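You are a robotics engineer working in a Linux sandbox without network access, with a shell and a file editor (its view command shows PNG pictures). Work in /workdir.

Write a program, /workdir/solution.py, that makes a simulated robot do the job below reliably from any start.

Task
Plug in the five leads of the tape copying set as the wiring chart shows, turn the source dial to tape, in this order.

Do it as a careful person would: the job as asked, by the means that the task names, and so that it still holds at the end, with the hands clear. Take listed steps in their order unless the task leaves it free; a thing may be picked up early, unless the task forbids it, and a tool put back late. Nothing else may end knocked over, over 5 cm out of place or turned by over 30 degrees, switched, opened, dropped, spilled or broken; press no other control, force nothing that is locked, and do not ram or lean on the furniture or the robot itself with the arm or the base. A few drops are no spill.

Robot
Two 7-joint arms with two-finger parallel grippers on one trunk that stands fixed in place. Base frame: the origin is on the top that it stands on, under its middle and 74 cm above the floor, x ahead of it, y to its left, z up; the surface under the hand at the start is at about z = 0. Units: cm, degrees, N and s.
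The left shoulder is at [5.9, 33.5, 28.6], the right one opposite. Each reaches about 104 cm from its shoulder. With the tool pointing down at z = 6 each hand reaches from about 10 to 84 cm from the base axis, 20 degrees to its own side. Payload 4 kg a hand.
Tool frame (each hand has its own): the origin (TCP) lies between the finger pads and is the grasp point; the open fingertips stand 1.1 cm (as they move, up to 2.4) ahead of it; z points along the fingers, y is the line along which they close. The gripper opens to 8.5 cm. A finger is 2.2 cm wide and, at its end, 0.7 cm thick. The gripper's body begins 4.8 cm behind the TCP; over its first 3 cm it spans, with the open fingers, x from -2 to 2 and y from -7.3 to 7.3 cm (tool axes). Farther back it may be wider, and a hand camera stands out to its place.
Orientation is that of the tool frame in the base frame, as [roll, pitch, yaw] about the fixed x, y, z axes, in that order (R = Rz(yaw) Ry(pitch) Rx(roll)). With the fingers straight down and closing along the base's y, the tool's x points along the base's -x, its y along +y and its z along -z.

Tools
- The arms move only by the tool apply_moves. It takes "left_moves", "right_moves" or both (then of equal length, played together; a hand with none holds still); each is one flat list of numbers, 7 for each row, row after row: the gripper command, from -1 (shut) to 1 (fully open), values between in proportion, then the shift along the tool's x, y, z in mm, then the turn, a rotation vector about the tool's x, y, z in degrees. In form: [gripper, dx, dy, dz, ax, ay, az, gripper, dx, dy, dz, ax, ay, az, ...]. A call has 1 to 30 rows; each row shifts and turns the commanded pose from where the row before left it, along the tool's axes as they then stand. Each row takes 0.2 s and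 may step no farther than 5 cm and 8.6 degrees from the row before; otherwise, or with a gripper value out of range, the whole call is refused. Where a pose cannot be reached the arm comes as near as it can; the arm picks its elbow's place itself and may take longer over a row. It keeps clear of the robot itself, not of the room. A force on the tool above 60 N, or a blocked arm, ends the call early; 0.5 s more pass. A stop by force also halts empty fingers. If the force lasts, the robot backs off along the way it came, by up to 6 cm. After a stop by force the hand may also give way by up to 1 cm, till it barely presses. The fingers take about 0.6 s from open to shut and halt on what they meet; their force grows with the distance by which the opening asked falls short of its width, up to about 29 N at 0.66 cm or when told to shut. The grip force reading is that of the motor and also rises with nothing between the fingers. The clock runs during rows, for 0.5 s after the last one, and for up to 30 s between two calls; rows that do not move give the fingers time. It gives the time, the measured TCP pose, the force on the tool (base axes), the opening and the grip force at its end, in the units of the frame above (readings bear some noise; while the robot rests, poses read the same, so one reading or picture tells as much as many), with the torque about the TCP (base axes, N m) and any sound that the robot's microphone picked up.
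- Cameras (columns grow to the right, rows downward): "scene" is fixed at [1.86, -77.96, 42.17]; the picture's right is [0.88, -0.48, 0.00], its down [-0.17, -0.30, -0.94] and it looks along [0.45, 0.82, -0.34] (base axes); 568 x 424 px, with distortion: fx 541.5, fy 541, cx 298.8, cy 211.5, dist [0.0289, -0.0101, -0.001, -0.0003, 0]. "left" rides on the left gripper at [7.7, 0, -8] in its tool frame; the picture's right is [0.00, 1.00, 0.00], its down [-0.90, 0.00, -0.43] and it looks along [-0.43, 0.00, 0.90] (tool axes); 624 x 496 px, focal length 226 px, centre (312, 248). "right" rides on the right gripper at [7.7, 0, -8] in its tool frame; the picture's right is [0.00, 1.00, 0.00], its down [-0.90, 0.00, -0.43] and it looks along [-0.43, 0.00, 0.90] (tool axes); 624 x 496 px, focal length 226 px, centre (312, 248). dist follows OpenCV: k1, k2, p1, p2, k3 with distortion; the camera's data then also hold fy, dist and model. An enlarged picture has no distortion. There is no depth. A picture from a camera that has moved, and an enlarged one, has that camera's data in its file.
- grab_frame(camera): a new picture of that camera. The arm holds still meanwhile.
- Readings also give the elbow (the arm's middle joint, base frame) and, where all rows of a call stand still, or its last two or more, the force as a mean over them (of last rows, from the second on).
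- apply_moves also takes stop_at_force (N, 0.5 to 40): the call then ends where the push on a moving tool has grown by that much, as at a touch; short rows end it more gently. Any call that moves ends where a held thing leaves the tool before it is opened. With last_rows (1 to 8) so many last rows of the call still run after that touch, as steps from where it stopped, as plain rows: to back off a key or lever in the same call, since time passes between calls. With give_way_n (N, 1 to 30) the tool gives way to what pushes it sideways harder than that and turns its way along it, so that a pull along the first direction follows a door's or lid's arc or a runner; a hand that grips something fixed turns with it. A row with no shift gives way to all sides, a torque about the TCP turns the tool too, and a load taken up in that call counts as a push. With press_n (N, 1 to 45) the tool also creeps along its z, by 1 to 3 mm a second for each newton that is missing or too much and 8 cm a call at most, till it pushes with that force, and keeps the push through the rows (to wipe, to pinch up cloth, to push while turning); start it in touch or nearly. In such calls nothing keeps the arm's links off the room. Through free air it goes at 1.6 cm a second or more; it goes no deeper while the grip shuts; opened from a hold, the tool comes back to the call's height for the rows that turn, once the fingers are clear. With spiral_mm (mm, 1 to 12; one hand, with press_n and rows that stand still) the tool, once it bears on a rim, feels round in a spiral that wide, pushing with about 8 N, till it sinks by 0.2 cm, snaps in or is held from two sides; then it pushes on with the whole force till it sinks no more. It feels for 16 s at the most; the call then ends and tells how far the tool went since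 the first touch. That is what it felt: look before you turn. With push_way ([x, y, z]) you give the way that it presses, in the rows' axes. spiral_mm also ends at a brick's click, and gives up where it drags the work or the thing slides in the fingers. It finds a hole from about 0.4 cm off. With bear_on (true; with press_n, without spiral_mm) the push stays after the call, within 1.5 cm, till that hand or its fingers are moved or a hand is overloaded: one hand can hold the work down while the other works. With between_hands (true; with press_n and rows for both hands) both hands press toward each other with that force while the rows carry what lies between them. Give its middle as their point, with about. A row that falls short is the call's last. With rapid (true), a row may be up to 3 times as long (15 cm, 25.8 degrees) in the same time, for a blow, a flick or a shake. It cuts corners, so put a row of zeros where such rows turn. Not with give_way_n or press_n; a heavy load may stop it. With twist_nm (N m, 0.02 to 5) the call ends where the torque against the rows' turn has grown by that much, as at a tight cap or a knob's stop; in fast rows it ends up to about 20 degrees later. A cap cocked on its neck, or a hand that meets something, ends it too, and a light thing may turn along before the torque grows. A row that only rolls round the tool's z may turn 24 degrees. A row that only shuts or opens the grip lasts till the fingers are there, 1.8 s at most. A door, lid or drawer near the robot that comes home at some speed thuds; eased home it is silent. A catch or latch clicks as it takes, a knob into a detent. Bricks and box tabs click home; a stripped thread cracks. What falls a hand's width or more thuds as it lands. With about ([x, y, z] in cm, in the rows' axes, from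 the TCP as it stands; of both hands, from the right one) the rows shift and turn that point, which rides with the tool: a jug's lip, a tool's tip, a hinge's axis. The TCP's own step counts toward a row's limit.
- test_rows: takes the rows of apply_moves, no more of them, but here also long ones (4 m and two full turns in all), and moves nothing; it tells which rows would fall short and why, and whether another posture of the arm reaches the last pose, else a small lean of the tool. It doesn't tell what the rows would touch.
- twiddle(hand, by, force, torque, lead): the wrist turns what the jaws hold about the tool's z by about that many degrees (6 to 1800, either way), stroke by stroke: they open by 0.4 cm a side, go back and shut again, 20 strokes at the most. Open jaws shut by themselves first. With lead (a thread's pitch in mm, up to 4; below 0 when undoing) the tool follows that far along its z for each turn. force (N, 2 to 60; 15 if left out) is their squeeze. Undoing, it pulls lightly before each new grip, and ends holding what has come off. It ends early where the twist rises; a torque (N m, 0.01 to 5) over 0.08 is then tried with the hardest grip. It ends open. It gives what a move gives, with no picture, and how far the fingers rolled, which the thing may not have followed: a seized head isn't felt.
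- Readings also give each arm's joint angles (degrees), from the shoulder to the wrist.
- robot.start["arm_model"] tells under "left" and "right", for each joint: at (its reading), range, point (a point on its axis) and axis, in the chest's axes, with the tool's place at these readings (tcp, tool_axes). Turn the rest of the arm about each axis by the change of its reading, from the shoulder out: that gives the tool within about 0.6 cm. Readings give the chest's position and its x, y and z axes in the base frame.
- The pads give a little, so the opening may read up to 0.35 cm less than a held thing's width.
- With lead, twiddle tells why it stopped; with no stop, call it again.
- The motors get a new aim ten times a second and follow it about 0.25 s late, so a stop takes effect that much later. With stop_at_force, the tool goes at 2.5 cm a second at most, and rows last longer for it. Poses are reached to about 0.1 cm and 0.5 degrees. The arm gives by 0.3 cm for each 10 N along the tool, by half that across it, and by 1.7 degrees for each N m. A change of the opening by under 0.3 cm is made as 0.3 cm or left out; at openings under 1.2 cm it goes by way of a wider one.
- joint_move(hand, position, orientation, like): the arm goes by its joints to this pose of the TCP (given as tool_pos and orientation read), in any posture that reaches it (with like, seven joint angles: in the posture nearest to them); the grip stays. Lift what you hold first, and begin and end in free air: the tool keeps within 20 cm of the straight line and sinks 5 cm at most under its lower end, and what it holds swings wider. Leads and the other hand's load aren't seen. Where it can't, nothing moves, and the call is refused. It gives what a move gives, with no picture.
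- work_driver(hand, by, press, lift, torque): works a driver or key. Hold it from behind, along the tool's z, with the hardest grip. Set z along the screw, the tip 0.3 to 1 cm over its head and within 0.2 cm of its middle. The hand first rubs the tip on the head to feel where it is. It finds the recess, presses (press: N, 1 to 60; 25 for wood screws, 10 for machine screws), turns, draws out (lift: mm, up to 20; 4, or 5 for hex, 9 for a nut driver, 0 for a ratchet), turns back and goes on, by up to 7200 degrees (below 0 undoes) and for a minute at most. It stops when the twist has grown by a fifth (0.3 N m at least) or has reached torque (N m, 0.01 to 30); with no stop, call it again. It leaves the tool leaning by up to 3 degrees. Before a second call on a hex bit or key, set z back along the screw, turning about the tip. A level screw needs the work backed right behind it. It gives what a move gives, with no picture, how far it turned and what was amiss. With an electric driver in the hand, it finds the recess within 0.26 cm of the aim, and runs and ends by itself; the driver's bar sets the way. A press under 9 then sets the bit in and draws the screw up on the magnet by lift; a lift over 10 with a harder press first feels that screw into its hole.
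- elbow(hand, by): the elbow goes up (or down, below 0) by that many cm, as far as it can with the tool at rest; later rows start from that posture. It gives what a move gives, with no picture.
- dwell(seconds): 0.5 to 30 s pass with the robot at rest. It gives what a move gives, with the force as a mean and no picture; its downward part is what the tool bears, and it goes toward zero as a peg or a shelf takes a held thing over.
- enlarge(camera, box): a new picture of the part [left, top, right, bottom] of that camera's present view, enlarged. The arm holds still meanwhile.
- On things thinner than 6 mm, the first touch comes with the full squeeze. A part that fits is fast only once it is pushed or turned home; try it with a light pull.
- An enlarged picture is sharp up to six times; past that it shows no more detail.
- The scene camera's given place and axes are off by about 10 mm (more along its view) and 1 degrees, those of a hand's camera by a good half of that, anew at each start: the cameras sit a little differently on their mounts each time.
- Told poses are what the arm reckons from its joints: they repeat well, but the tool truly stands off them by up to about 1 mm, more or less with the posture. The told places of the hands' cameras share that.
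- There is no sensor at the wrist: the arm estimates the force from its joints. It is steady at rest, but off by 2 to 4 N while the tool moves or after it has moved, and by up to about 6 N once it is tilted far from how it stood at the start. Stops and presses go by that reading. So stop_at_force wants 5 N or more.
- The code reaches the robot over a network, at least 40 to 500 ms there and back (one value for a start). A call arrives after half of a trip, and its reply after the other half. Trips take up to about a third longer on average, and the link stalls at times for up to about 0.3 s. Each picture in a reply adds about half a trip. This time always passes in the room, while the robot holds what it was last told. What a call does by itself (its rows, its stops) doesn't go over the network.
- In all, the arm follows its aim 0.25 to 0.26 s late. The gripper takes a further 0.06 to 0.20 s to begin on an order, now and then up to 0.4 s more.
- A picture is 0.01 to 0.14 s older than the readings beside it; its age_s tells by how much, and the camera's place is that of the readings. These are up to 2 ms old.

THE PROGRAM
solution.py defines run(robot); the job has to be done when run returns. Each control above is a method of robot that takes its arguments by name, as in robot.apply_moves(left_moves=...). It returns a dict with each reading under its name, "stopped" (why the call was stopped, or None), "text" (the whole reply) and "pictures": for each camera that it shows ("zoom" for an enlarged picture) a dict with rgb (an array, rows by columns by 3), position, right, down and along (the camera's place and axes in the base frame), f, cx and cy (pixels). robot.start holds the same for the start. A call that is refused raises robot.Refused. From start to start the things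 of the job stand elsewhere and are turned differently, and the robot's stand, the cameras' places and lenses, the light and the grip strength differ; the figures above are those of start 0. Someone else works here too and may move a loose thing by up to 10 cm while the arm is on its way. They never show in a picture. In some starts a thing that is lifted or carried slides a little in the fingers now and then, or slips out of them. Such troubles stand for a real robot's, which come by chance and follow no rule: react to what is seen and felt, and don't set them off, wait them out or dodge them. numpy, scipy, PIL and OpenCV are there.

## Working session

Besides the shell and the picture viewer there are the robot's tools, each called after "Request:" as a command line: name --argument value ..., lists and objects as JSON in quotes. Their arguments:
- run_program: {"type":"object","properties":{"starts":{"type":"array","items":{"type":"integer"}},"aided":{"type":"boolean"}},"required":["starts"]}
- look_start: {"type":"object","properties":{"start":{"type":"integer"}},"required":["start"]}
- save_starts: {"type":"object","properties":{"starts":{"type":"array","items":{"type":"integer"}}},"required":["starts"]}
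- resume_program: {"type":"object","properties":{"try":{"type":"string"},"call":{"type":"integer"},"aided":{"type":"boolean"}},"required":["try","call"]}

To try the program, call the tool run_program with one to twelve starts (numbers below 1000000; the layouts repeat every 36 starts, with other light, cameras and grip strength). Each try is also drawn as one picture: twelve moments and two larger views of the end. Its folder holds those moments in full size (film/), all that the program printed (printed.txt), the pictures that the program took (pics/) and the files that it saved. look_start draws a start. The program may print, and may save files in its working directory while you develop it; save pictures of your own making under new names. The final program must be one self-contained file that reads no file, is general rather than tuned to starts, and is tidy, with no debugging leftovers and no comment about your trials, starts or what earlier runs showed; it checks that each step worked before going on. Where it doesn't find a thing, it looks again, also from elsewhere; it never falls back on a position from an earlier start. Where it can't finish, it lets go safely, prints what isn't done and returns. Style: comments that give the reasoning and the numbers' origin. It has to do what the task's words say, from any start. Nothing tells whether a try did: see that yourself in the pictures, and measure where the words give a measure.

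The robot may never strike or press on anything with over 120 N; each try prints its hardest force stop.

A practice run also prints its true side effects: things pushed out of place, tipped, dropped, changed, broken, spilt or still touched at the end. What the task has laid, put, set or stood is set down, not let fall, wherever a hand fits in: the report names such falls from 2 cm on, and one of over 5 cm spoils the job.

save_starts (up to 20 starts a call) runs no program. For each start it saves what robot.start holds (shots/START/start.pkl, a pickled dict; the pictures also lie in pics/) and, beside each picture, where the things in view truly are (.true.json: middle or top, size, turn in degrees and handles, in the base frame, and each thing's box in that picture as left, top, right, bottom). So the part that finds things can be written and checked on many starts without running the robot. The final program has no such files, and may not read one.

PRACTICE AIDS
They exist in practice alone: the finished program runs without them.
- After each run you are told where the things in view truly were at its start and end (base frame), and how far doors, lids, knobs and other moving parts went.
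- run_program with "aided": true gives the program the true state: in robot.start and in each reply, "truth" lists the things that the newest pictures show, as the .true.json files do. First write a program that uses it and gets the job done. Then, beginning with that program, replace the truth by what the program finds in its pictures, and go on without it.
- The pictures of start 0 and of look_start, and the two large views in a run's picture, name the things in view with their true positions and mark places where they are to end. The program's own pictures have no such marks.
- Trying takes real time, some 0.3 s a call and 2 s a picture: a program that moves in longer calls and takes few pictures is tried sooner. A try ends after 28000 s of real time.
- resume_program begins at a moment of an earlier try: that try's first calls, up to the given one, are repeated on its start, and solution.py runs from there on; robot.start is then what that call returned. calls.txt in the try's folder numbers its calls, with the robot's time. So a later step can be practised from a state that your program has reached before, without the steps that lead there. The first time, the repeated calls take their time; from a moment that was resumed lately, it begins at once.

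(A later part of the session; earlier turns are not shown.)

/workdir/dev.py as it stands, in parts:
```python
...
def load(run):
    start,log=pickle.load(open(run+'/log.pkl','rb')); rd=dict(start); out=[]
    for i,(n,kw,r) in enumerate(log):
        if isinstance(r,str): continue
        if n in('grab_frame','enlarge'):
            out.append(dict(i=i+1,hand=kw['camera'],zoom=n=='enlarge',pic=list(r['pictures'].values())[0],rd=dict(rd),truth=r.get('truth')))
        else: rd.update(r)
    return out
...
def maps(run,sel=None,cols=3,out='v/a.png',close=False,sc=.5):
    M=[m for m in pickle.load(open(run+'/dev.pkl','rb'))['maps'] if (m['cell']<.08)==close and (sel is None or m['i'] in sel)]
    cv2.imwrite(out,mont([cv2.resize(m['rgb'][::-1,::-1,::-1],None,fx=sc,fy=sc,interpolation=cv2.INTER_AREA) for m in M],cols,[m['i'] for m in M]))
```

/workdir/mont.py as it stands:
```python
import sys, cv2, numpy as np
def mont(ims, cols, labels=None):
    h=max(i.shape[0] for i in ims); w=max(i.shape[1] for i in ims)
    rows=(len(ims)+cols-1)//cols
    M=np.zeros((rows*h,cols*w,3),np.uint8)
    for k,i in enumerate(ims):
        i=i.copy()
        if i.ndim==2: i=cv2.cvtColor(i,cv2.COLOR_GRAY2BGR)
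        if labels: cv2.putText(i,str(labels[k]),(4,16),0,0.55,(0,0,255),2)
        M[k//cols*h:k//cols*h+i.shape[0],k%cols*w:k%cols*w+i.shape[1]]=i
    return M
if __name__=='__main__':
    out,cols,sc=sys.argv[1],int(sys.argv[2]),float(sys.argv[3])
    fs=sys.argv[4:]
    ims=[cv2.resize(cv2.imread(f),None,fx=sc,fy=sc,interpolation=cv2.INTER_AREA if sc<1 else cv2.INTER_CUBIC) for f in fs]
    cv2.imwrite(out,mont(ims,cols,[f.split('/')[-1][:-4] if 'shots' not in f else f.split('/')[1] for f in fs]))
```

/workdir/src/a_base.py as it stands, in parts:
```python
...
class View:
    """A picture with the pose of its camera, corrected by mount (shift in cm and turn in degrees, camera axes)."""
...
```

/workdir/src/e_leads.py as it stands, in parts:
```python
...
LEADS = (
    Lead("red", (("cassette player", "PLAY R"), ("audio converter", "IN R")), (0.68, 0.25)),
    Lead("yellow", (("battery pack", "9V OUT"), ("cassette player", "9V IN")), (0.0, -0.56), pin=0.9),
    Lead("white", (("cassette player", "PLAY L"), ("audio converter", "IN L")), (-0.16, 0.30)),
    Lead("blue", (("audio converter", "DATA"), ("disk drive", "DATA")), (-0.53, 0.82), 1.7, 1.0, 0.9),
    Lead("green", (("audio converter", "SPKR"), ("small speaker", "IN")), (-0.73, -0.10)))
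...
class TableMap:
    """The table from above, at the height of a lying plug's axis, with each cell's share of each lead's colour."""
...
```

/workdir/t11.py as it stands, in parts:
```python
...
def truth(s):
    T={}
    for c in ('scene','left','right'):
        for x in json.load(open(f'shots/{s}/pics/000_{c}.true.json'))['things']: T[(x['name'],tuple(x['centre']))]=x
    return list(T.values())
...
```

Request:
run_program --starts '[0,10]'

```text
start 0: the program ran to its end; ended at 944 s after 563 calls; force stops 0; side effects: none; picture: runs/017_start0/film.png
truly, at the start (base frame, cm): red lead middle [22.2, 26.8, 0.3]; red plug middle [34.3, 28.5, 0.6], turned -97.0 degrees; red plug middle [33.6, 22.2, 0.6], turned -97.0 degrees; yellow lead middle [22.0, 9.1, 0.3]; yellow plug middle [32.3, 15.4, 0.6], turned -74.0 degrees; yellow plug middle [34.1, 9.2, 0.6], turned -74.0 degrees; green lead middle [23.7, 0.2, 0.3]; green plug middle [35.6, 3.3, 0.6], turned -90.0 degrees; green plug middle [35.6, -3.1, 0.6], turned -90.0 degrees; white lead middle [27.1, -20.0, 0.2]; white plug middle [37.9, -17.0, 0.6], turned -75.0 degrees; white plug middle [39.5, -23.2, 0.6], turned -75.0 degrees; blue lead middle [21.0, -26.3, 0.3]; blue plug middle [32.8, -23.9, 0.5], turned -94.0 degrees; blue plug middle [32.3, -30.3, 0.5], turned -94.0 degrees; source dial middle [50.8, -6.9, 8.1], turned to 0.0 degrees (shut 0.0, open 120.0)
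truly, at the end (base frame, cm): red lead middle [31.5, 8.3, 1.8]; red plug middle [40.5, 14.3, 3.6], turned -109.0 degrees; red plug middle [44.7, 1.2, 3.6], turned -105.0 degrees; yellow lead middle [31.3, 34.7, 1.0]; yellow plug middle [45.4, 34.5, 3.6], turned -86.0 degrees; yellow plug middle [38.3, 28.8, 0.6], turned -95.0 degrees; green lead middle [31.5, -22.1, 1.2]; green plug middle [33.2, -3.6, 0.6], turned -25.0 degrees; green plug middle [45.3, -33.5, 3.6], turned -95.0 degrees; white lead middle [38.0, 19.3, 2.9]; white plug middle [41.8, 17.9, 3.6], turned -111.0 degrees; white plug middle [45.7, 4.7, 3.6], turned -106.0 degrees; blue lead middle [33.5, -15.7, 1.8]; blue plug middle [42.6, -6.3, 3.6], turned -103.0 degrees; blue plug middle [45.6, -22.5, 3.6], turned -89.0 degrees; source dial middle [50.6, -4.5, 8.1], turned to 0.0 degrees (shut 0.0, open 120.0)
truly, parts that move: source dial turns from 0 (shut) to 120 (open) degrees: 0 at the start, 0 to 0 on the way, 0 at the end
 left hand ended 1.8 cm off its goal (stopped in row 7 (left hand): the force on the tool changed by as much as was asked; the commanded pose now lies on the row's line, as far along as the tool got)

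seated 7 dial False started 2 troubles 7

start 10: the program ran to its end; ended at 605 s after 402 calls; force stops 1, the hardest at 60 N; side effects: none; picture: runs/017_start10/film.png
truly, at the start (base frame, cm): red lead middle [26.1, 29.7, 0.3]; red plug middle [38.4, 30.4, 0.6], turned -102.0 degrees; red plug middle [37.0, 24.1, 0.6], turned -102.0 degrees; yellow lead middle [21.8, 11.3, 0.3]; yellow plug middle [32.2, 17.5, 0.6], turned -74.0 degrees; yellow plug middle [33.9, 11.4, 0.6], turned -74.0 degrees; green lead middle [28.4, 1.3, 0.3]; green plug middle [40.7, 1.9, 0.6], turned -102.0 degrees; green plug middle [39.3, -4.4, 0.6], turned -102.0 degrees; white lead middle [27.3, -16.4, 0.3]; white plug middle [37.2, -9.2, 0.6], turned -69.0 degrees; white plug middle [39.5, -15.1, 0.6], turned -69.0 degrees; blue lead middle [24.1, -33.0, 0.3]; blue plug middle [34.3, -26.6, 0.5], turned -74.0 degrees; blue plug middle [36.2, -32.8, 0.5], turned -74.0 degrees; source dial middle [52.2, -6.5, 8.1], turned to 0.0 degrees (shut 0.0, open 120.0)
truly, at the end (base frame, cm): red lead middle [34.3, 3.3, 2.0]; red plug middle [45.9, 8.7, 3.6], turned -90.0 degrees; red plug middle [45.9, -2.5, 3.6], turned -90.0 degrees; yellow lead middle [29.1, 26.3, 0.3]; yellow plug middle [42.2, 33.5, 0.6], turned -77.0 degrees; yellow plug middle [35.1, 12.2, 0.6], turned -148.0 degrees; green lead middle [28.3, 0.6, 0.3]; green plug middle [40.7, 1.9, 0.6], turned -102.0 degrees; green plug middle [39.3, -4.4, 0.6], turned -97.0 degrees; white lead middle [34.3, 7.0, 2.0]; white plug middle [45.9, 12.5, 3.6], turned -90.0 degrees; white plug middle [45.9, 1.1, 3.6], turned -90.0 degrees; blue lead middle [34.2, -16.0, 1.9]; blue plug middle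 [45.7, -10.3, 3.6], turned -90.0 degrees; blue plug middle [45.3, -22.0, 3.6], turned -88.0 degrees; source dial middle [53.0, -6.5, 8.1], turned to 0.0 degrees (shut 0.0, open 120.0)
truly, parts that move: source dial turns from 0 (shut) to 120 (open) degrees: 0 at the start, 0 to 0 on the way, 0 at the end
ght hand ended 1.5 cm off its goal (stopped in row 10 (right hand): the force on the tool changed by as much as was asked; the commanded pose now lies on the row's line, as far along as the tool got)

seated 6 dial False started 1 troubles 4
```

```bash
cd /workdir && cut -c1-170 runs/017_start10/notes.txt
```

```text
38 socket battery pack 9V OUT [46.21 32.33  3.75] yaw 9.4 pattern 0.0 like 0.79 share 1.00
42 settled battery pack 0.5
48 settled cassette player 0.1
82 socket disk drive DATA [ 45.26 -21.87   3.75] yaw 2.8 pattern 0.0 like 0.77 share 0.90
95 socket small speaker IN [ 44.92 -32.73   3.71] yaw 0.9 pattern 0.0 like 0.87 share 1.00
99 settled small speaker 1.6
105 settled disk drive 1.8
111 settled audio converter 0.7
116 PLAN right red ('audio converter', 'IN R') 12 cost 4.4
124 socket audio converter IN R [47.1  -2.28  3.77] yaw 0.0 pattern -2.0 like 0.77 share 1.00
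127 plug [38.35 24.05  0.6 ] yaw -12 like 0.97 crowd 0.00
132 picked gap 1.20 high -0.03 grip 37.6
134 held -0.15 -0.08 gap 1.20
137 pushed short -0.23 [-0.7, -3.5, 0.9] True
138 DONE ('audio converter', 'IN R') [0.6, -3.7, -1.1]
143 PLAN right red ('cassette player', 'PLAY R') 12 cost 0.6
151 socket cassette player PLAY R [47.09  8.92  3.76] yaw -0.1 pattern 0.0 like 0.86 share 1.00
154 plug [37.19 27.42  0.6 ] yaw 57 like 0.98 crowd 0.00
159 picked gap 1.15 high 0.03 grip 37.7
161 held -0.19 -0.12 gap 1.15
164 pushed short -0.31 [-0.1, -3.6, 1.0] True
165 DONE ('cassette player', 'PLAY R') [1.0, -3.9, -0.8]
170 PLAN left yellow ('battery pack', '9V OUT') 8 cost 5.6
181 socket battery pack 9V OUT [46.62 32.48  3.73] yaw 9.0 pattern 9.4 like 0.80 share 1.00
184 plug [34.15 17.19  0.6 ] yaw 16 like 0.97 crowd 0.00
189 picked gap 1.20 high -0.06 grip 38.1
191 held -0.09 -0.12 gap 1.20
194 pushed short 0.28 [-1.7, 0.8, -1.4] False
195    step [-0.01  0.01 -0.01] [-6.8, -2.2, 1.0]  
196    step [0. 0. 0.] [-11.0, -2.1, 2.7]  
197    step [0.08 0.1  0.02] [-13.5, -1.0, 1.7]  
198    step [ 0.2   0.28 -0.01] [-14.2, -0.7, 2.4]  
199    step [0.25 0.33 0.  ] [-19.4, -0.2, 2.4]  
200    step [0.43 0.63 0.03] [-19.9, 1.4, 1.5]  
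201    step [0.59 0.85 0.05] [-22.3, 1.5, 3.0]  
202 STARTED ('battery pack', '9V OUT') [-0.7, 0.7, -0.1]
207 short ('battery pack', '9V OUT') None
210 PLAN left white ('cassette player', 'PLAY L') 8 cost 5.8
218 socket cassette player PLAY L [47.01 12.5   3.74] yaw -0.1 pattern 2.0 like 0.83 share 1.00
221 plug [38.26 -8.62  0.6 ] yaw 22 like 0.67 crowd 0.00
226 picked gap 1.20 high 0.04 grip 37.8
228 held -0.08 -0.14 gap 1.20
231 pushed short 0.25 [-1.4, 0.6, -0.8] False
232    step [-0.01  0.01  0.  ] [-5.7, 0.0, 0.6]  
233    step [0.   0.01 0.01] [-10.4, -0.5, 2.1]  
234    step [0.03 0.01 0.03] [-16.5, -0.5, 2.2]  
235    step [0.25 0.   0.03] [-16.1, -0.9, -1.0]  
236    step [0.47 0.01 0.03] [-18.5, -0.2, 1.9] True 
237 DONE ('cassette player', 'PLAY L') [0.8, -1.8, -2.5]
242 PLAN left white ('audio converter', 'IN L') 12 cost 2.0
250 socket audio converter IN L [47.02  1.09  3.74] yaw -0.2 pattern 0.0 like 0.81 share 1.00
253 plug [ 39.15 -13.93   0.6 ] yaw -55 like 0.66 crowd 0.10
258 picked gap 1.20 high 0.05 grip 38.0
260 held 0.03 -0.21 gap 1.15
263 pushed short 0.28 [-3.5, 2.1, -1.8] False
264    step [-0.01 -0.   -0.02] [-7.3, 1.9, -0.5]  
265    step [-0.    0.01  0.  ] [-11.3, 0.2, 0.7]  
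266    step [0.02 0.01 0.01] [-16.9, 1.1, 3.0]  
267    step [0.06 0.   0.04] [-20.0, 1.3, 1.4]  
268    step [0.45 0.02 0.  ] [-16.0, -0.7, 0.5] True 
269 DONE ('audio converter', 'IN L') [0.6, -1.0, -4.6]
274 PLAN left blue ('audio converter', 'DATA') 12 cost 6.6
282 socket audio converter DATA [ 46.99 -10.24   3.75] yaw -1.0 pattern 0.0 like 0.78 share 1.00
285 plug [ 35.68 -26.21   0.5 ] yaw 16 like 0.96 crowd 0.00
290 picked gap 1.73 high -0.09 grip 37.9
292 held -0.07 -0.06 gap 1.68
295 pushed short 0.34 [-0.8, 0.3, -2.2] False
296    step [ 0.   -0.01  0.  ] [-5.4, 1.5, -0.2]  
297    step [0.01 0.   0.01] [-9.7, 1.5, 0.6]  
298    step [0.02 0.   0.02] [-13.8, 2.3, 3.0]  
299    step [0.13 0.04 0.04] [-16.5, 2.6, 3.0]  
300    step [0.43 0.02 0.  ] [-16.0, 0.5, 0.9] True 
301 DONE ('audio converter', 'DATA') [0.3, -0.8, -1.8]
306 PLAN left blue ('disk drive', 'DATA') 15 cost 2.9
314 socket disk drive DATA [ 46.72 -21.96   3.89] yaw 1.6 pattern 2.8 like 0.67 share 1.00
317 plug [ 37.26 -33.27   0.5 ] yaw -53 like 0.96 crowd 0.00
322 picked gap 1.68 high -0.04 grip 37.6
324 held 0.14 0.12 gap 1.68
327 pushed short 0.07 [2.6, -0.8, -2.9] True
328 DONE ('disk drive', 'DATA') [3.2, -2.1, -3.8]
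333 PLAN left yellow ('battery pack', '9V OUT') 18 cost 6.7
341 socket battery pack 9V OUT [46.73 33.37  3.78] yaw 5.0 pattern 9.0 like 0.52 share 0.84
344 TROUBLE next_plug the yellow plug is no longer where it was
347 PLAN left yellow ('battery pack', '9V OUT') 12 cost 6.2
354 socket battery pack 9V OUT [46.75 33.37  3.79] yaw 5.1 pattern 5.0 like 0.57 share 0.82
357 TROUBLE next_plug the yellow plug is no longer where it was
361 PLAN left yellow ('battery pack', '9V OUT') 15 cost 7.1
369 socket battery pack 9V OUT [46.73 33.38  3.8 ] yaw 4.5 pattern 5.1 like 0.58 share 0.80
372 TROUBLE next_plug the yellow plug is no longer where it was
375 PLAN right yellow ('battery pack', '9V OUT') 22 cost 7.4
386 socket battery pack 9V OUT [47.17 33.84  3.42] yaw 4.8 pattern 4.5 like 0.60 share 0.61
389 plug [46.86 34.39  0.6 ] yaw 7 like 0.86 crowd 0.00
395 picked gap 1.15 high -0.02 grip 37.1
398 held 0.70 0.15 gap 1.12
399 TROUBLE next_plug the right hand ended 1.5 cm off its goal (stopped in row 10 (right hand): the force on the tool changed by as much as was asked; the commanded pose 
402 ext_plug
    self.connect(plan)
    ~~~~~~~~~~~~^^^^^^
  File "solution.py", line 1004, in connect
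    arm.move(grip.pose(before + over, device.yaw), grip.pose(before, device.yaw), step=1.0, stop_at_force=15)
    ~~~~~~~~^^^^^^^^^^^^^^^^^^^^^^^^^^^^^^^^^^^^^^^^^^^^^^^^^^^^^^^^^^^^^^^^^^^^^^^^^^^^^^^^^^^^^^^^^^^^^^^^^
  File "solution.py", line 149, in move
    raise Trouble(f"the {self.name} hand ended {miss:.1f} cm off its goal ({reply['stopped'] or 'out of reach'})")
<run_path>.Trouble: the right hand ended 1.5 cm off its goal (stopped in row 10 (right hand): the force on the tool changed by as much as was asked; the commanded pose no
```

```bash
cd /workdir && grep -v '  step' runs/017_start0/notes.txt | cut -c1-150
```

```text
38 socket battery pack 9V OUT [44.77 33.65  3.63] yaw 7.5 pattern 0.0 like 0.82 share 1.00
42 settled battery pack 2.1
48 settled cassette player 1.8
82 socket disk drive DATA [ 45.06 -22.62   3.66] yaw 2.4 pattern 0.0 like 0.68 share 1.00
95 socket small speaker IN [ 44.26 -32.01   3.65] yaw -8.3 pattern 0.0 like 0.87 share 1.00
99 settled small speaker 2.5
105 settled disk drive 2.0
111 settled audio converter 2.4
116 PLAN right red ('audio converter', 'IN R') 12 cost 4.3
124 socket audio converter IN R [47.11 -2.89  3.54] yaw 0.0 pattern 2.0 like 0.78 share 1.00
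127 plug [34.79 22.05  0.6 ] yaw -7 like 0.98 crowd 0.00
132 picked gap 1.20 high -0.10 grip 29.0
134 held -0.19 -0.19 gap 1.20
137 pushed short 0.47 [-1.9, -2.2, -1.3] False
147 STARTED ('audio converter', 'IN R') [-1.8, -1.0, -4.0]
152 short ('audio converter', 'IN R') 0.25 aside 0.02 like 0.99
156 regrip tilt 10 right 0.72
161 DONE ('audio converter', 'IN R') [2.4, -0.4, -2.0]
166 PLAN right red ('cassette player', 'PLAY R') 8 cost 2.2
174 socket cassette player PLAY R [47.04  9.11  3.57] yaw 0.8 pattern 2.0 like 0.85 share 1.00
177 plug [34.08 25.87  0.6 ] yaw 66 like 0.97 crowd 0.17
182 picked gap 1.20 high -0.11 grip 28.3
184 held -0.22 -0.23 gap 1.20
187 pushed short 0.28 [-3.1, -2.4, -1.4] False
193 DONE ('cassette player', 'PLAY R') [0.1, -0.9, -0.2]
198 PLAN left yellow ('battery pack', '9V OUT') 8 cost 5.5
209 socket battery pack 9V OUT [46.72 34.01  3.7 ] yaw 7.6 pattern 7.5 like 0.79 share 1.00
212 plug [33.73 15.77  0.6 ] yaw 16 like 0.97 crowd 0.00
217 picked gap 1.20 high 0.06 grip 29.3
219 held 0.06 0.03 gap 1.20
222 pushed short -0.00 [-1.1, -0.9, -1.6] True
223 DONE ('battery pack', '9V OUT') [-0.8, -0.7, -1.3]
228 PLAN left white ('cassette player', 'PLAY L') 8 cost 5.7
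236 socket cassette player PLAY L [46.89 12.82  3.75] yaw 0.9 pattern 2.0 like 0.84 share 1.00
239 plug [ 39.04 -16.68   0.6 ] yaw 15 like 0.69 crowd 0.00
244 picked gap 1.20 high 0.02 grip 28.7
246 held 0.01 -0.04 gap 1.20
249 pushed short 0.21 [-1.0, -0.7, -1.1] False
255 DONE ('cassette player', 'PLAY L') [1.8, -0.6, -3.0]
260 PLAN left white ('audio converter', 'IN L') 12 cost 1.9
268 socket audio converter IN L [47.07  0.62  3.67] yaw 0.2 pattern 0.0 like 0.82 share 1.00
271 plug [ 35.97 -13.6    0.6 ] yaw -46 like 0.69 crowd 0.00
276 picked gap 1.20 high -0.03 grip 29.2
278 held -0.08 -0.12 gap 1.20
281 pushed short -0.19 [-0.9, -0.9, -1.2] True
282 DONE ('audio converter', 'IN L') [2.4, -2.7, -2.0]
287 PLAN left blue ('audio converter', 'DATA') 12 cost 6.4
295 socket audio converter DATA [ 47.02 -10.71   3.75] yaw 0.2 pattern 2.0 like 0.78 share 1.00
298 plug [ 34.21 -24.07   0.5 ] yaw -4 like 0.96 crowd 0.00
303 picked gap 1.68 high -0.05 grip 29.3
305 held -0.08 -0.06 gap 1.68
308 pushed short 0.24 [-1.3, -0.6, -0.5] False
314 DONE ('audio converter', 'DATA') [0.3, -2.0, -2.6]
319 PLAN left blue ('disk drive', 'DATA') 12 cost 2.8
327 socket disk drive DATA [ 46.88 -22.6    3.73] yaw 1.7 pattern 2.4 like 0.62 share 1.00
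330 plug [ 33.55 -31.16   0.5 ] yaw -55 like 0.96 crowd 0.00
335 picked gap 1.68 high -0.07 grip 28.9
337 held -0.19 -0.15 gap 1.72
340 pushed short 0.50 [-1.2, -1.2, -0.9] False
347 DONE ('disk drive', 'DATA') [1.3, -3.3, -2.4]
352 PLAN left yellow ('cassette player', '9V IN') 8 cost 7.6
360 socket cassette player 9V IN [46.85 24.85  3.65] yaw 0.5 pattern 1.0 like 0.79 share 1.00
363 plug [35.46  8.6   0.6 ] yaw -58 like 0.97 crowd 1.00
368 picked gap 1.20 high -0.03 grip 28.4
371 held -0.07 -0.10 gap 1.20
375 pushed short 1.15 [-1.0, -0.1, -0.3] False
376 TROUBLE next_plug the plug missed the socket 9V IN
382 PLAN right yellow ('cassette player', '9V IN') 12 cost 5.2
393 socket cassette player 9V IN [46.88 26.95  3.53] yaw -9.4 pattern -9.0 like 0.80 share 1.00
396 plug [40.83 24.48  0.6 ] yaw -2 like 0.96 crowd 0.80
401 picked gap 1.20 high 0.03 grip 28.8
402 TROUBLE next_plug the right hand ended 2.7 cm off its goal (stopped in row 7 (right hand): the force on the tool changed by as much as was asked; 
408 PLAN left yellow ('cassette player', '9V IN') 4 cost 5.6
419 socket cassette player 9V IN [46.8  27.29  3.67] yaw -11.1 pattern -12.0 like 0.69 share 1.00
422 plug [39.88 25.58  0.6 ] yaw -6 like 0.97 crowd 0.78
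426 TROUBLE next_plug the fingers met something 0.3 cm above the table
430 PLAN right green ('small speaker', 'IN') 15 cost 7.8
441 socket small speaker IN [ 46.66 -32.62   3.64] yaw -7.5 pattern -8.3 like 0.86 share 1.00
444 plug [36.78 -3.03  0.6 ] yaw 3 like 0.98 crowd 0.00
449 picked gap 1.20 high 0.03 grip 29.3
451 held -0.27 -0.26 gap 1.20
454 pushed short 0.34 [-2.9, -1.7, -1.3] False
463 STARTED ('small speaker', 'IN') [0.0, -0.8, -3.6]
468 short ('small speaker', 'IN') None
471 PLAN right yellow ('cassette player', '9V IN') 18 cost 8.2
479 socket cassette player 9V IN [46.83 27.35  3.57] yaw -11.2 pattern -6.0 like 0.54 share 1.00
482 plug [39.94 25.16  0.6 ] yaw -11 like 0.97 crowd 0.88
487 picked gap 1.20 high 0.18 grip 28.9
488 TROUBLE next_plug the right hand ended 1.6 cm off its goal (stopped in row 7 (right hand): the force on the tool changed by as much as was asked; 
494 PLAN right yellow ('cassette player', '9V IN') 15 cost 5.2
502 socket cassette player 9V IN [46.85 27.84  3.54] yaw -13.6 pattern -15.0 like 0.70 share 1.00
505 plug [39.23 26.5   0.6 ] yaw -1 like 0.96 crowd 0.27
510 picked gap 1.20 high -0.06 grip 28.6
511 TROUBLE next_plug the right hand ended 3.0 cm off its goal (stopped in row 6 (right hand): the force on the tool changed by as much as was asked; 
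517 PLAN right yellow ('cassette player', '9V IN') 22 cost 4.2
525 socket cassette player 9V IN [46.9  28.13  3.49] yaw -15.0 pattern -16.0 like 0.80 share 1.00
528 plug [39.65 27.08  0.6 ] yaw -4 like 0.97 crowd 0.00
533 picked gap 1.16 high -0.04 grip 28.8
534 TROUBLE next_plug the right hand ended 3.1 cm off its goal (stopped in row 6 (right hand): the force on the tool changed by as much as was asked; 
540 PLAN left yellow ('cassette player', '9V IN') 12 cost 4.1
551 socket cassette player 9V IN [46.83 28.27  3.67] yaw -16.0 pattern -15.0 like 0.54 share 1.00
554 plug [40.08 27.51  0.6 ] yaw -5 like 0.97 crowd 0.00
559 picked gap 1.20 high -0.04 grip 28.7
560 TROUBLE next_plug the left hand ended 1.8 cm off its goal (stopped in row 7 (left hand): the force on the tool changed by as much as was asked; th
563 
    raise last
  File "solution.py", line 740, in persist
    result = step(*arguments)
  File "solution.py", line 1101, in next_plug
    self.connect(plan)
    ~~~~~~~~~~~~^^^^^^
  File "solution.py", line 996, in connect
    arm.move(*carry, step=2.0, stop_at_force=15)
    ~~~~~~~~^^^^^^^^^^^^^^^^^^^^^^^^^^^^^^^^^^^^
  File "solution.py", line 149, in move
    raise Trouble(f"the {self.name} hand ended {miss:.1f} cm off its goal ({reply['stopped'] or 'out of reach'})")
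<run_path>.Trouble: the left hand ended 1.8 cm off its goal (stopped in row 7 (left hand): the force on the tool changed by as much as was asked; the 
```

```bash
cd /workdir && python3 - <<'E'
from dev import *
maps('runs/017_start0',[116,166,198,228,260,287,352,382],cols=2,sc=.62)
E
```

```text
(no output)
```

View /workdir/v/a.png

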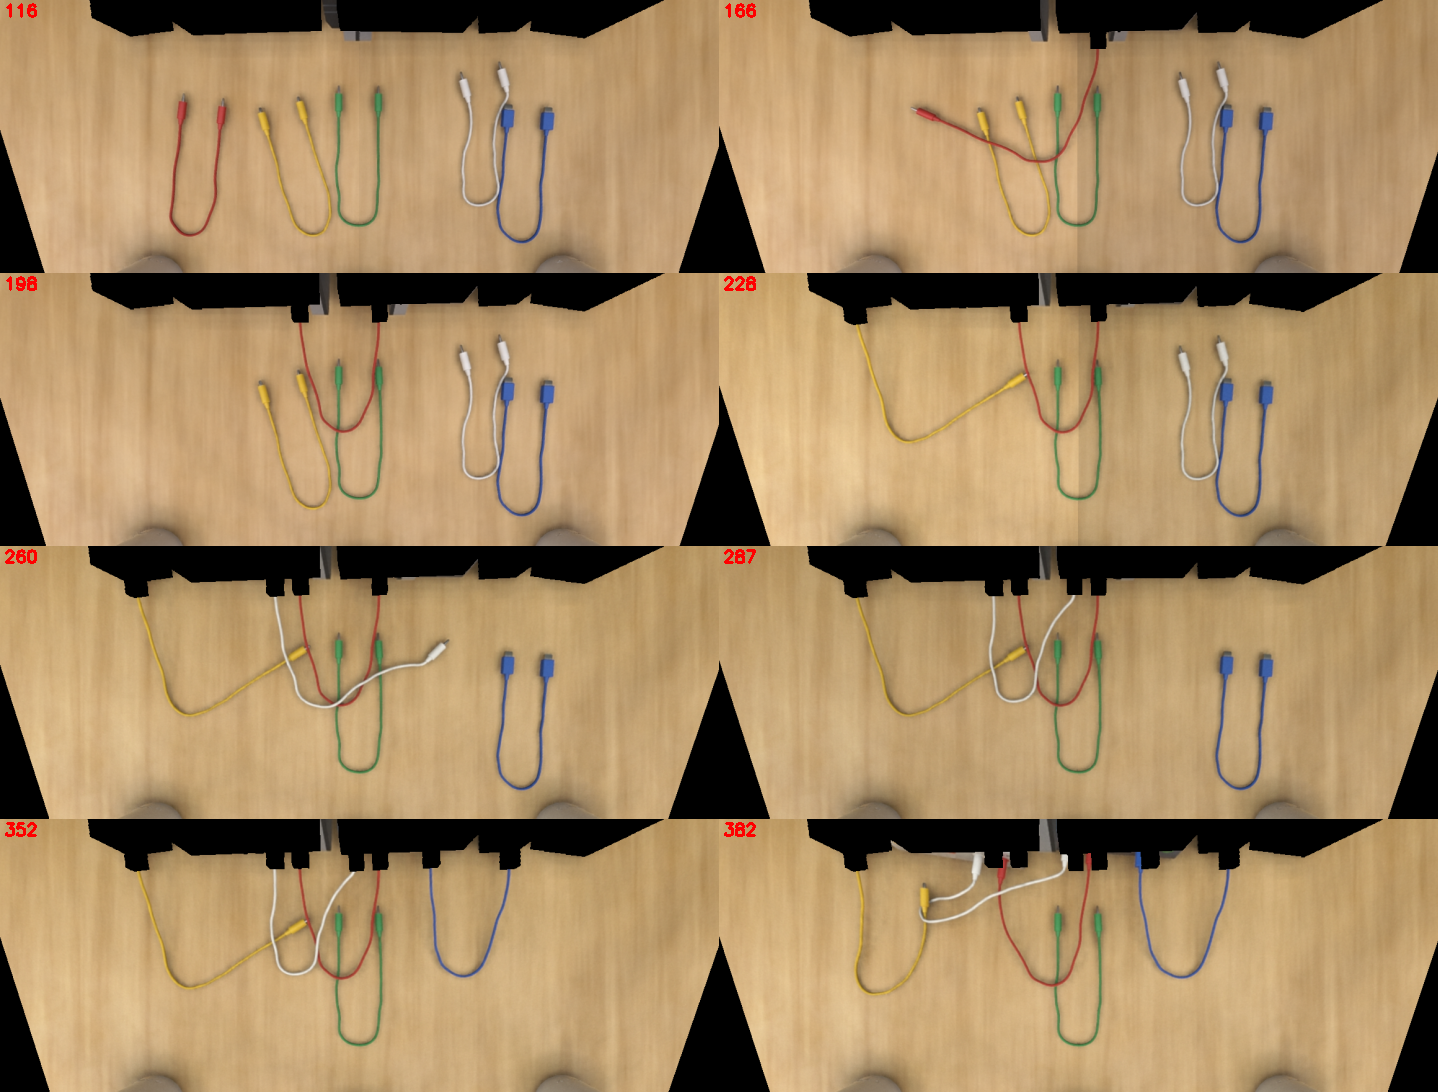

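```bash
cd /workdir && cat > t20.py <<'E'
from dev import *
from t11 import truth
ims=[];Y={l.colour:[] for l in LEADS}
for s in range(36):
    d=pickle.load(open(f'shots/{s}/start.pkl','rb')); T=truth(s); p=[t for t in T if 'dial' in t['name']][0]['pivot']
    tm=TableMap([View(d['pictures'][h],np.zeros(6)) for h in('left','right')],(10,46),(-44,44),.2)
    ims.append(tm.rgb[::-1,::-1,::-1])
    for l in LEADS:
        y=sorted(t['centre'][1] for t in T if t['name']==l.colour+' plug'); Y[l.colour].append([y[0],y[-1],p[1]])
for k,v in Y.items(): v=np.array(v); print(k,v.min(0),v.max(0))
cv2.imwrite('v/a.png',mont(ims[:18],3,list(range(18)))); cv2.imwrite('v/b.png',mont(ims[18:],3,list(range(18,36))))
E
python3 t20.py
```

```text
red [  6.5  12.9 -18.1] [39.4 45.8  3. ]
yellow [ -1.7   4.1 -18.1] [20.5 26.   3. ]
white [-30.4 -23.9 -18.1] [-6.5 -0.8  3. ]
blue [-43.8 -38.  -18.1] [-20.4 -14.    3. ]
green [-17.3 -11.2 -18.1] [ 6.3 12.7  3. ]
```

View /workdir/v/a.png

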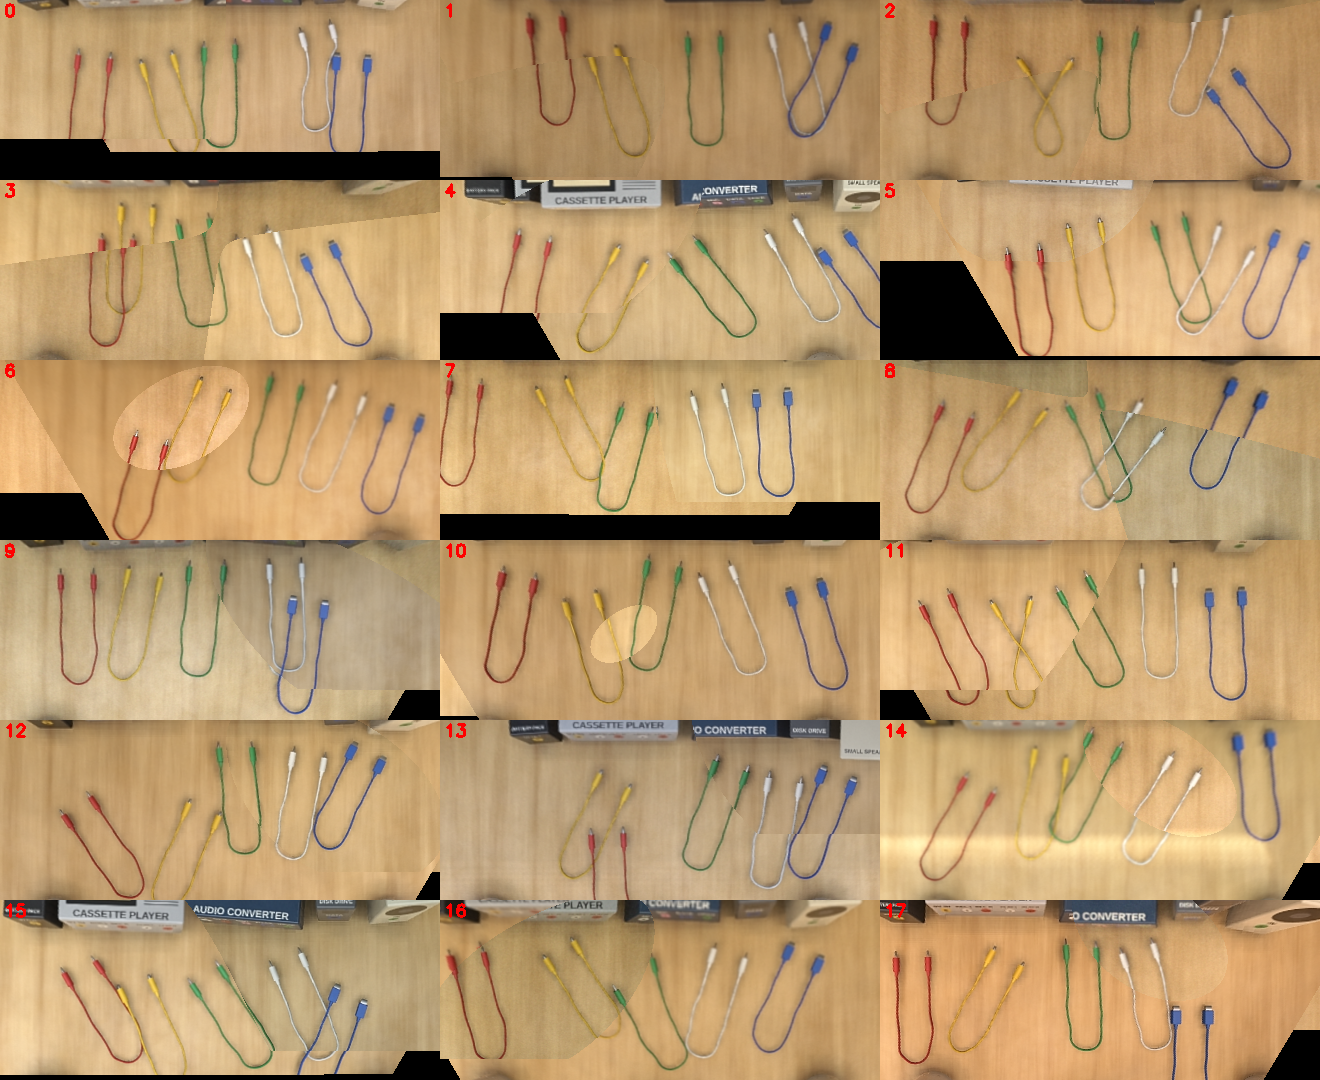

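View /workdir/v/b.png

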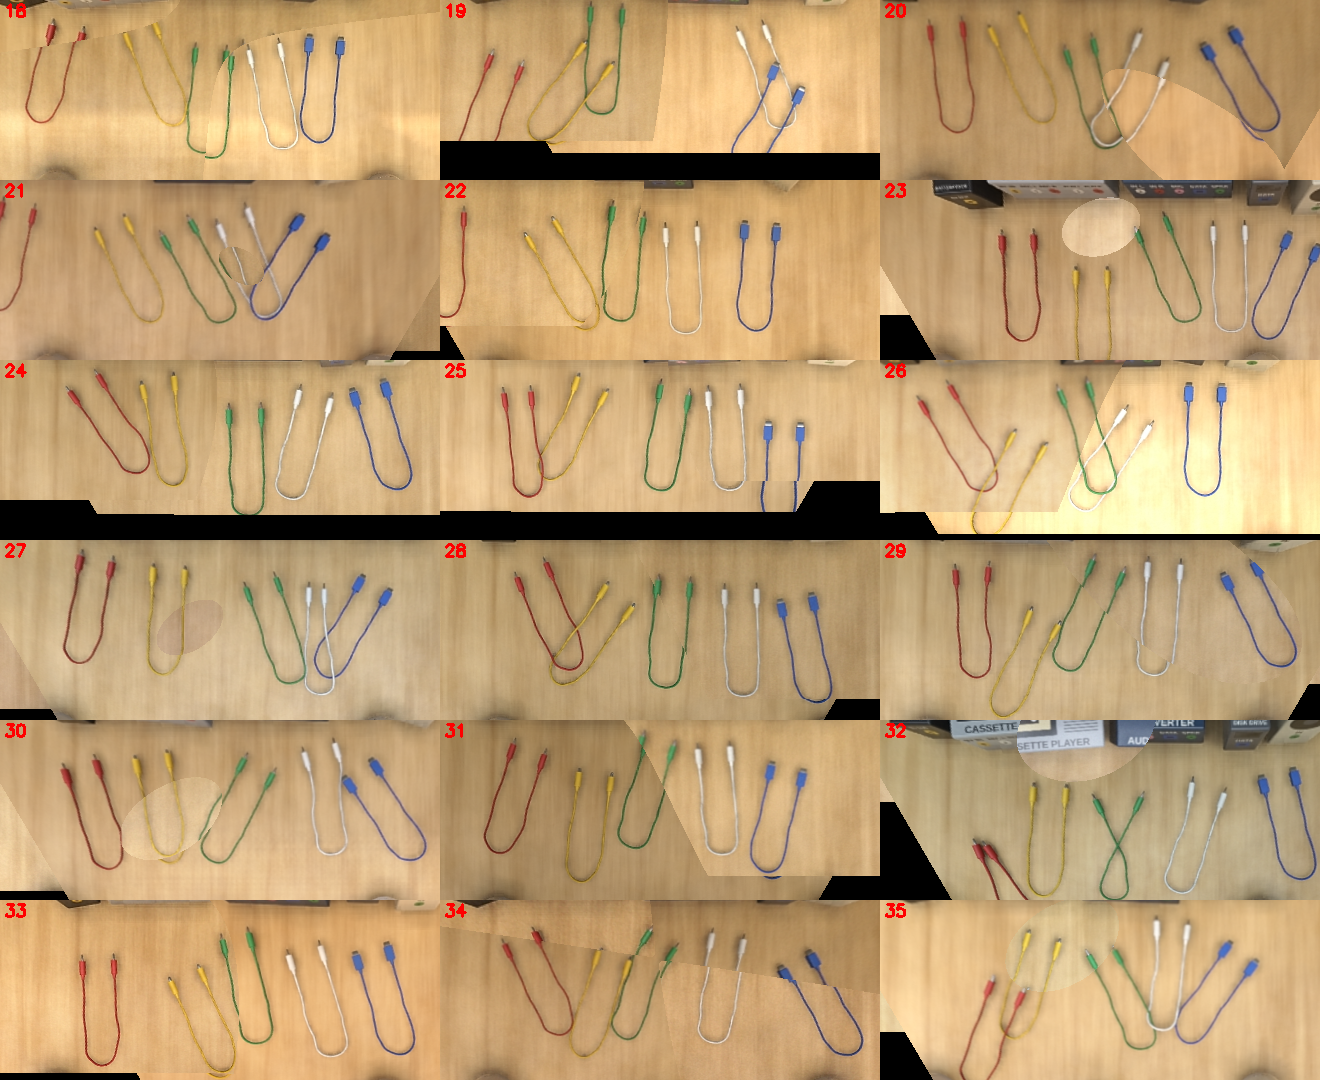

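```bash
cd /workdir && cat > t21.py <<'E'
from dev import *
ims=[]
for s in (0,4,13,21,22,23):
    d=pickle.load(open(f'shots/{s}/start.pkl','rb'))
    tm=TableMap([View(d['pictures'][h],np.zeros(6)) for h in('left','right')],(-10,80),(-110,110),.33)
    ims.append(tm.rgb[::-1,::-1,::-1].copy())
    for y in (-80,-60,60,80): cv2.line(ims[-1],(int((110-y)/.33),0),(int((110-y)/.33),20),(0,0,255),2)
cv2.imwrite('v/a.png',mont(ims,2,[0,4,13,21,22,23]))
cv2.imwrite('v/b.png',mont([cv2.resize(pickle.load(open(f'shots/{s}/start.pkl','rb'))['pictures']['scene']['rgb'][...,::-1],None,fx=.8,fy=.8) for s in (0,13,21)],3))
E
python3 t21.py
```

```text
(no output)
```

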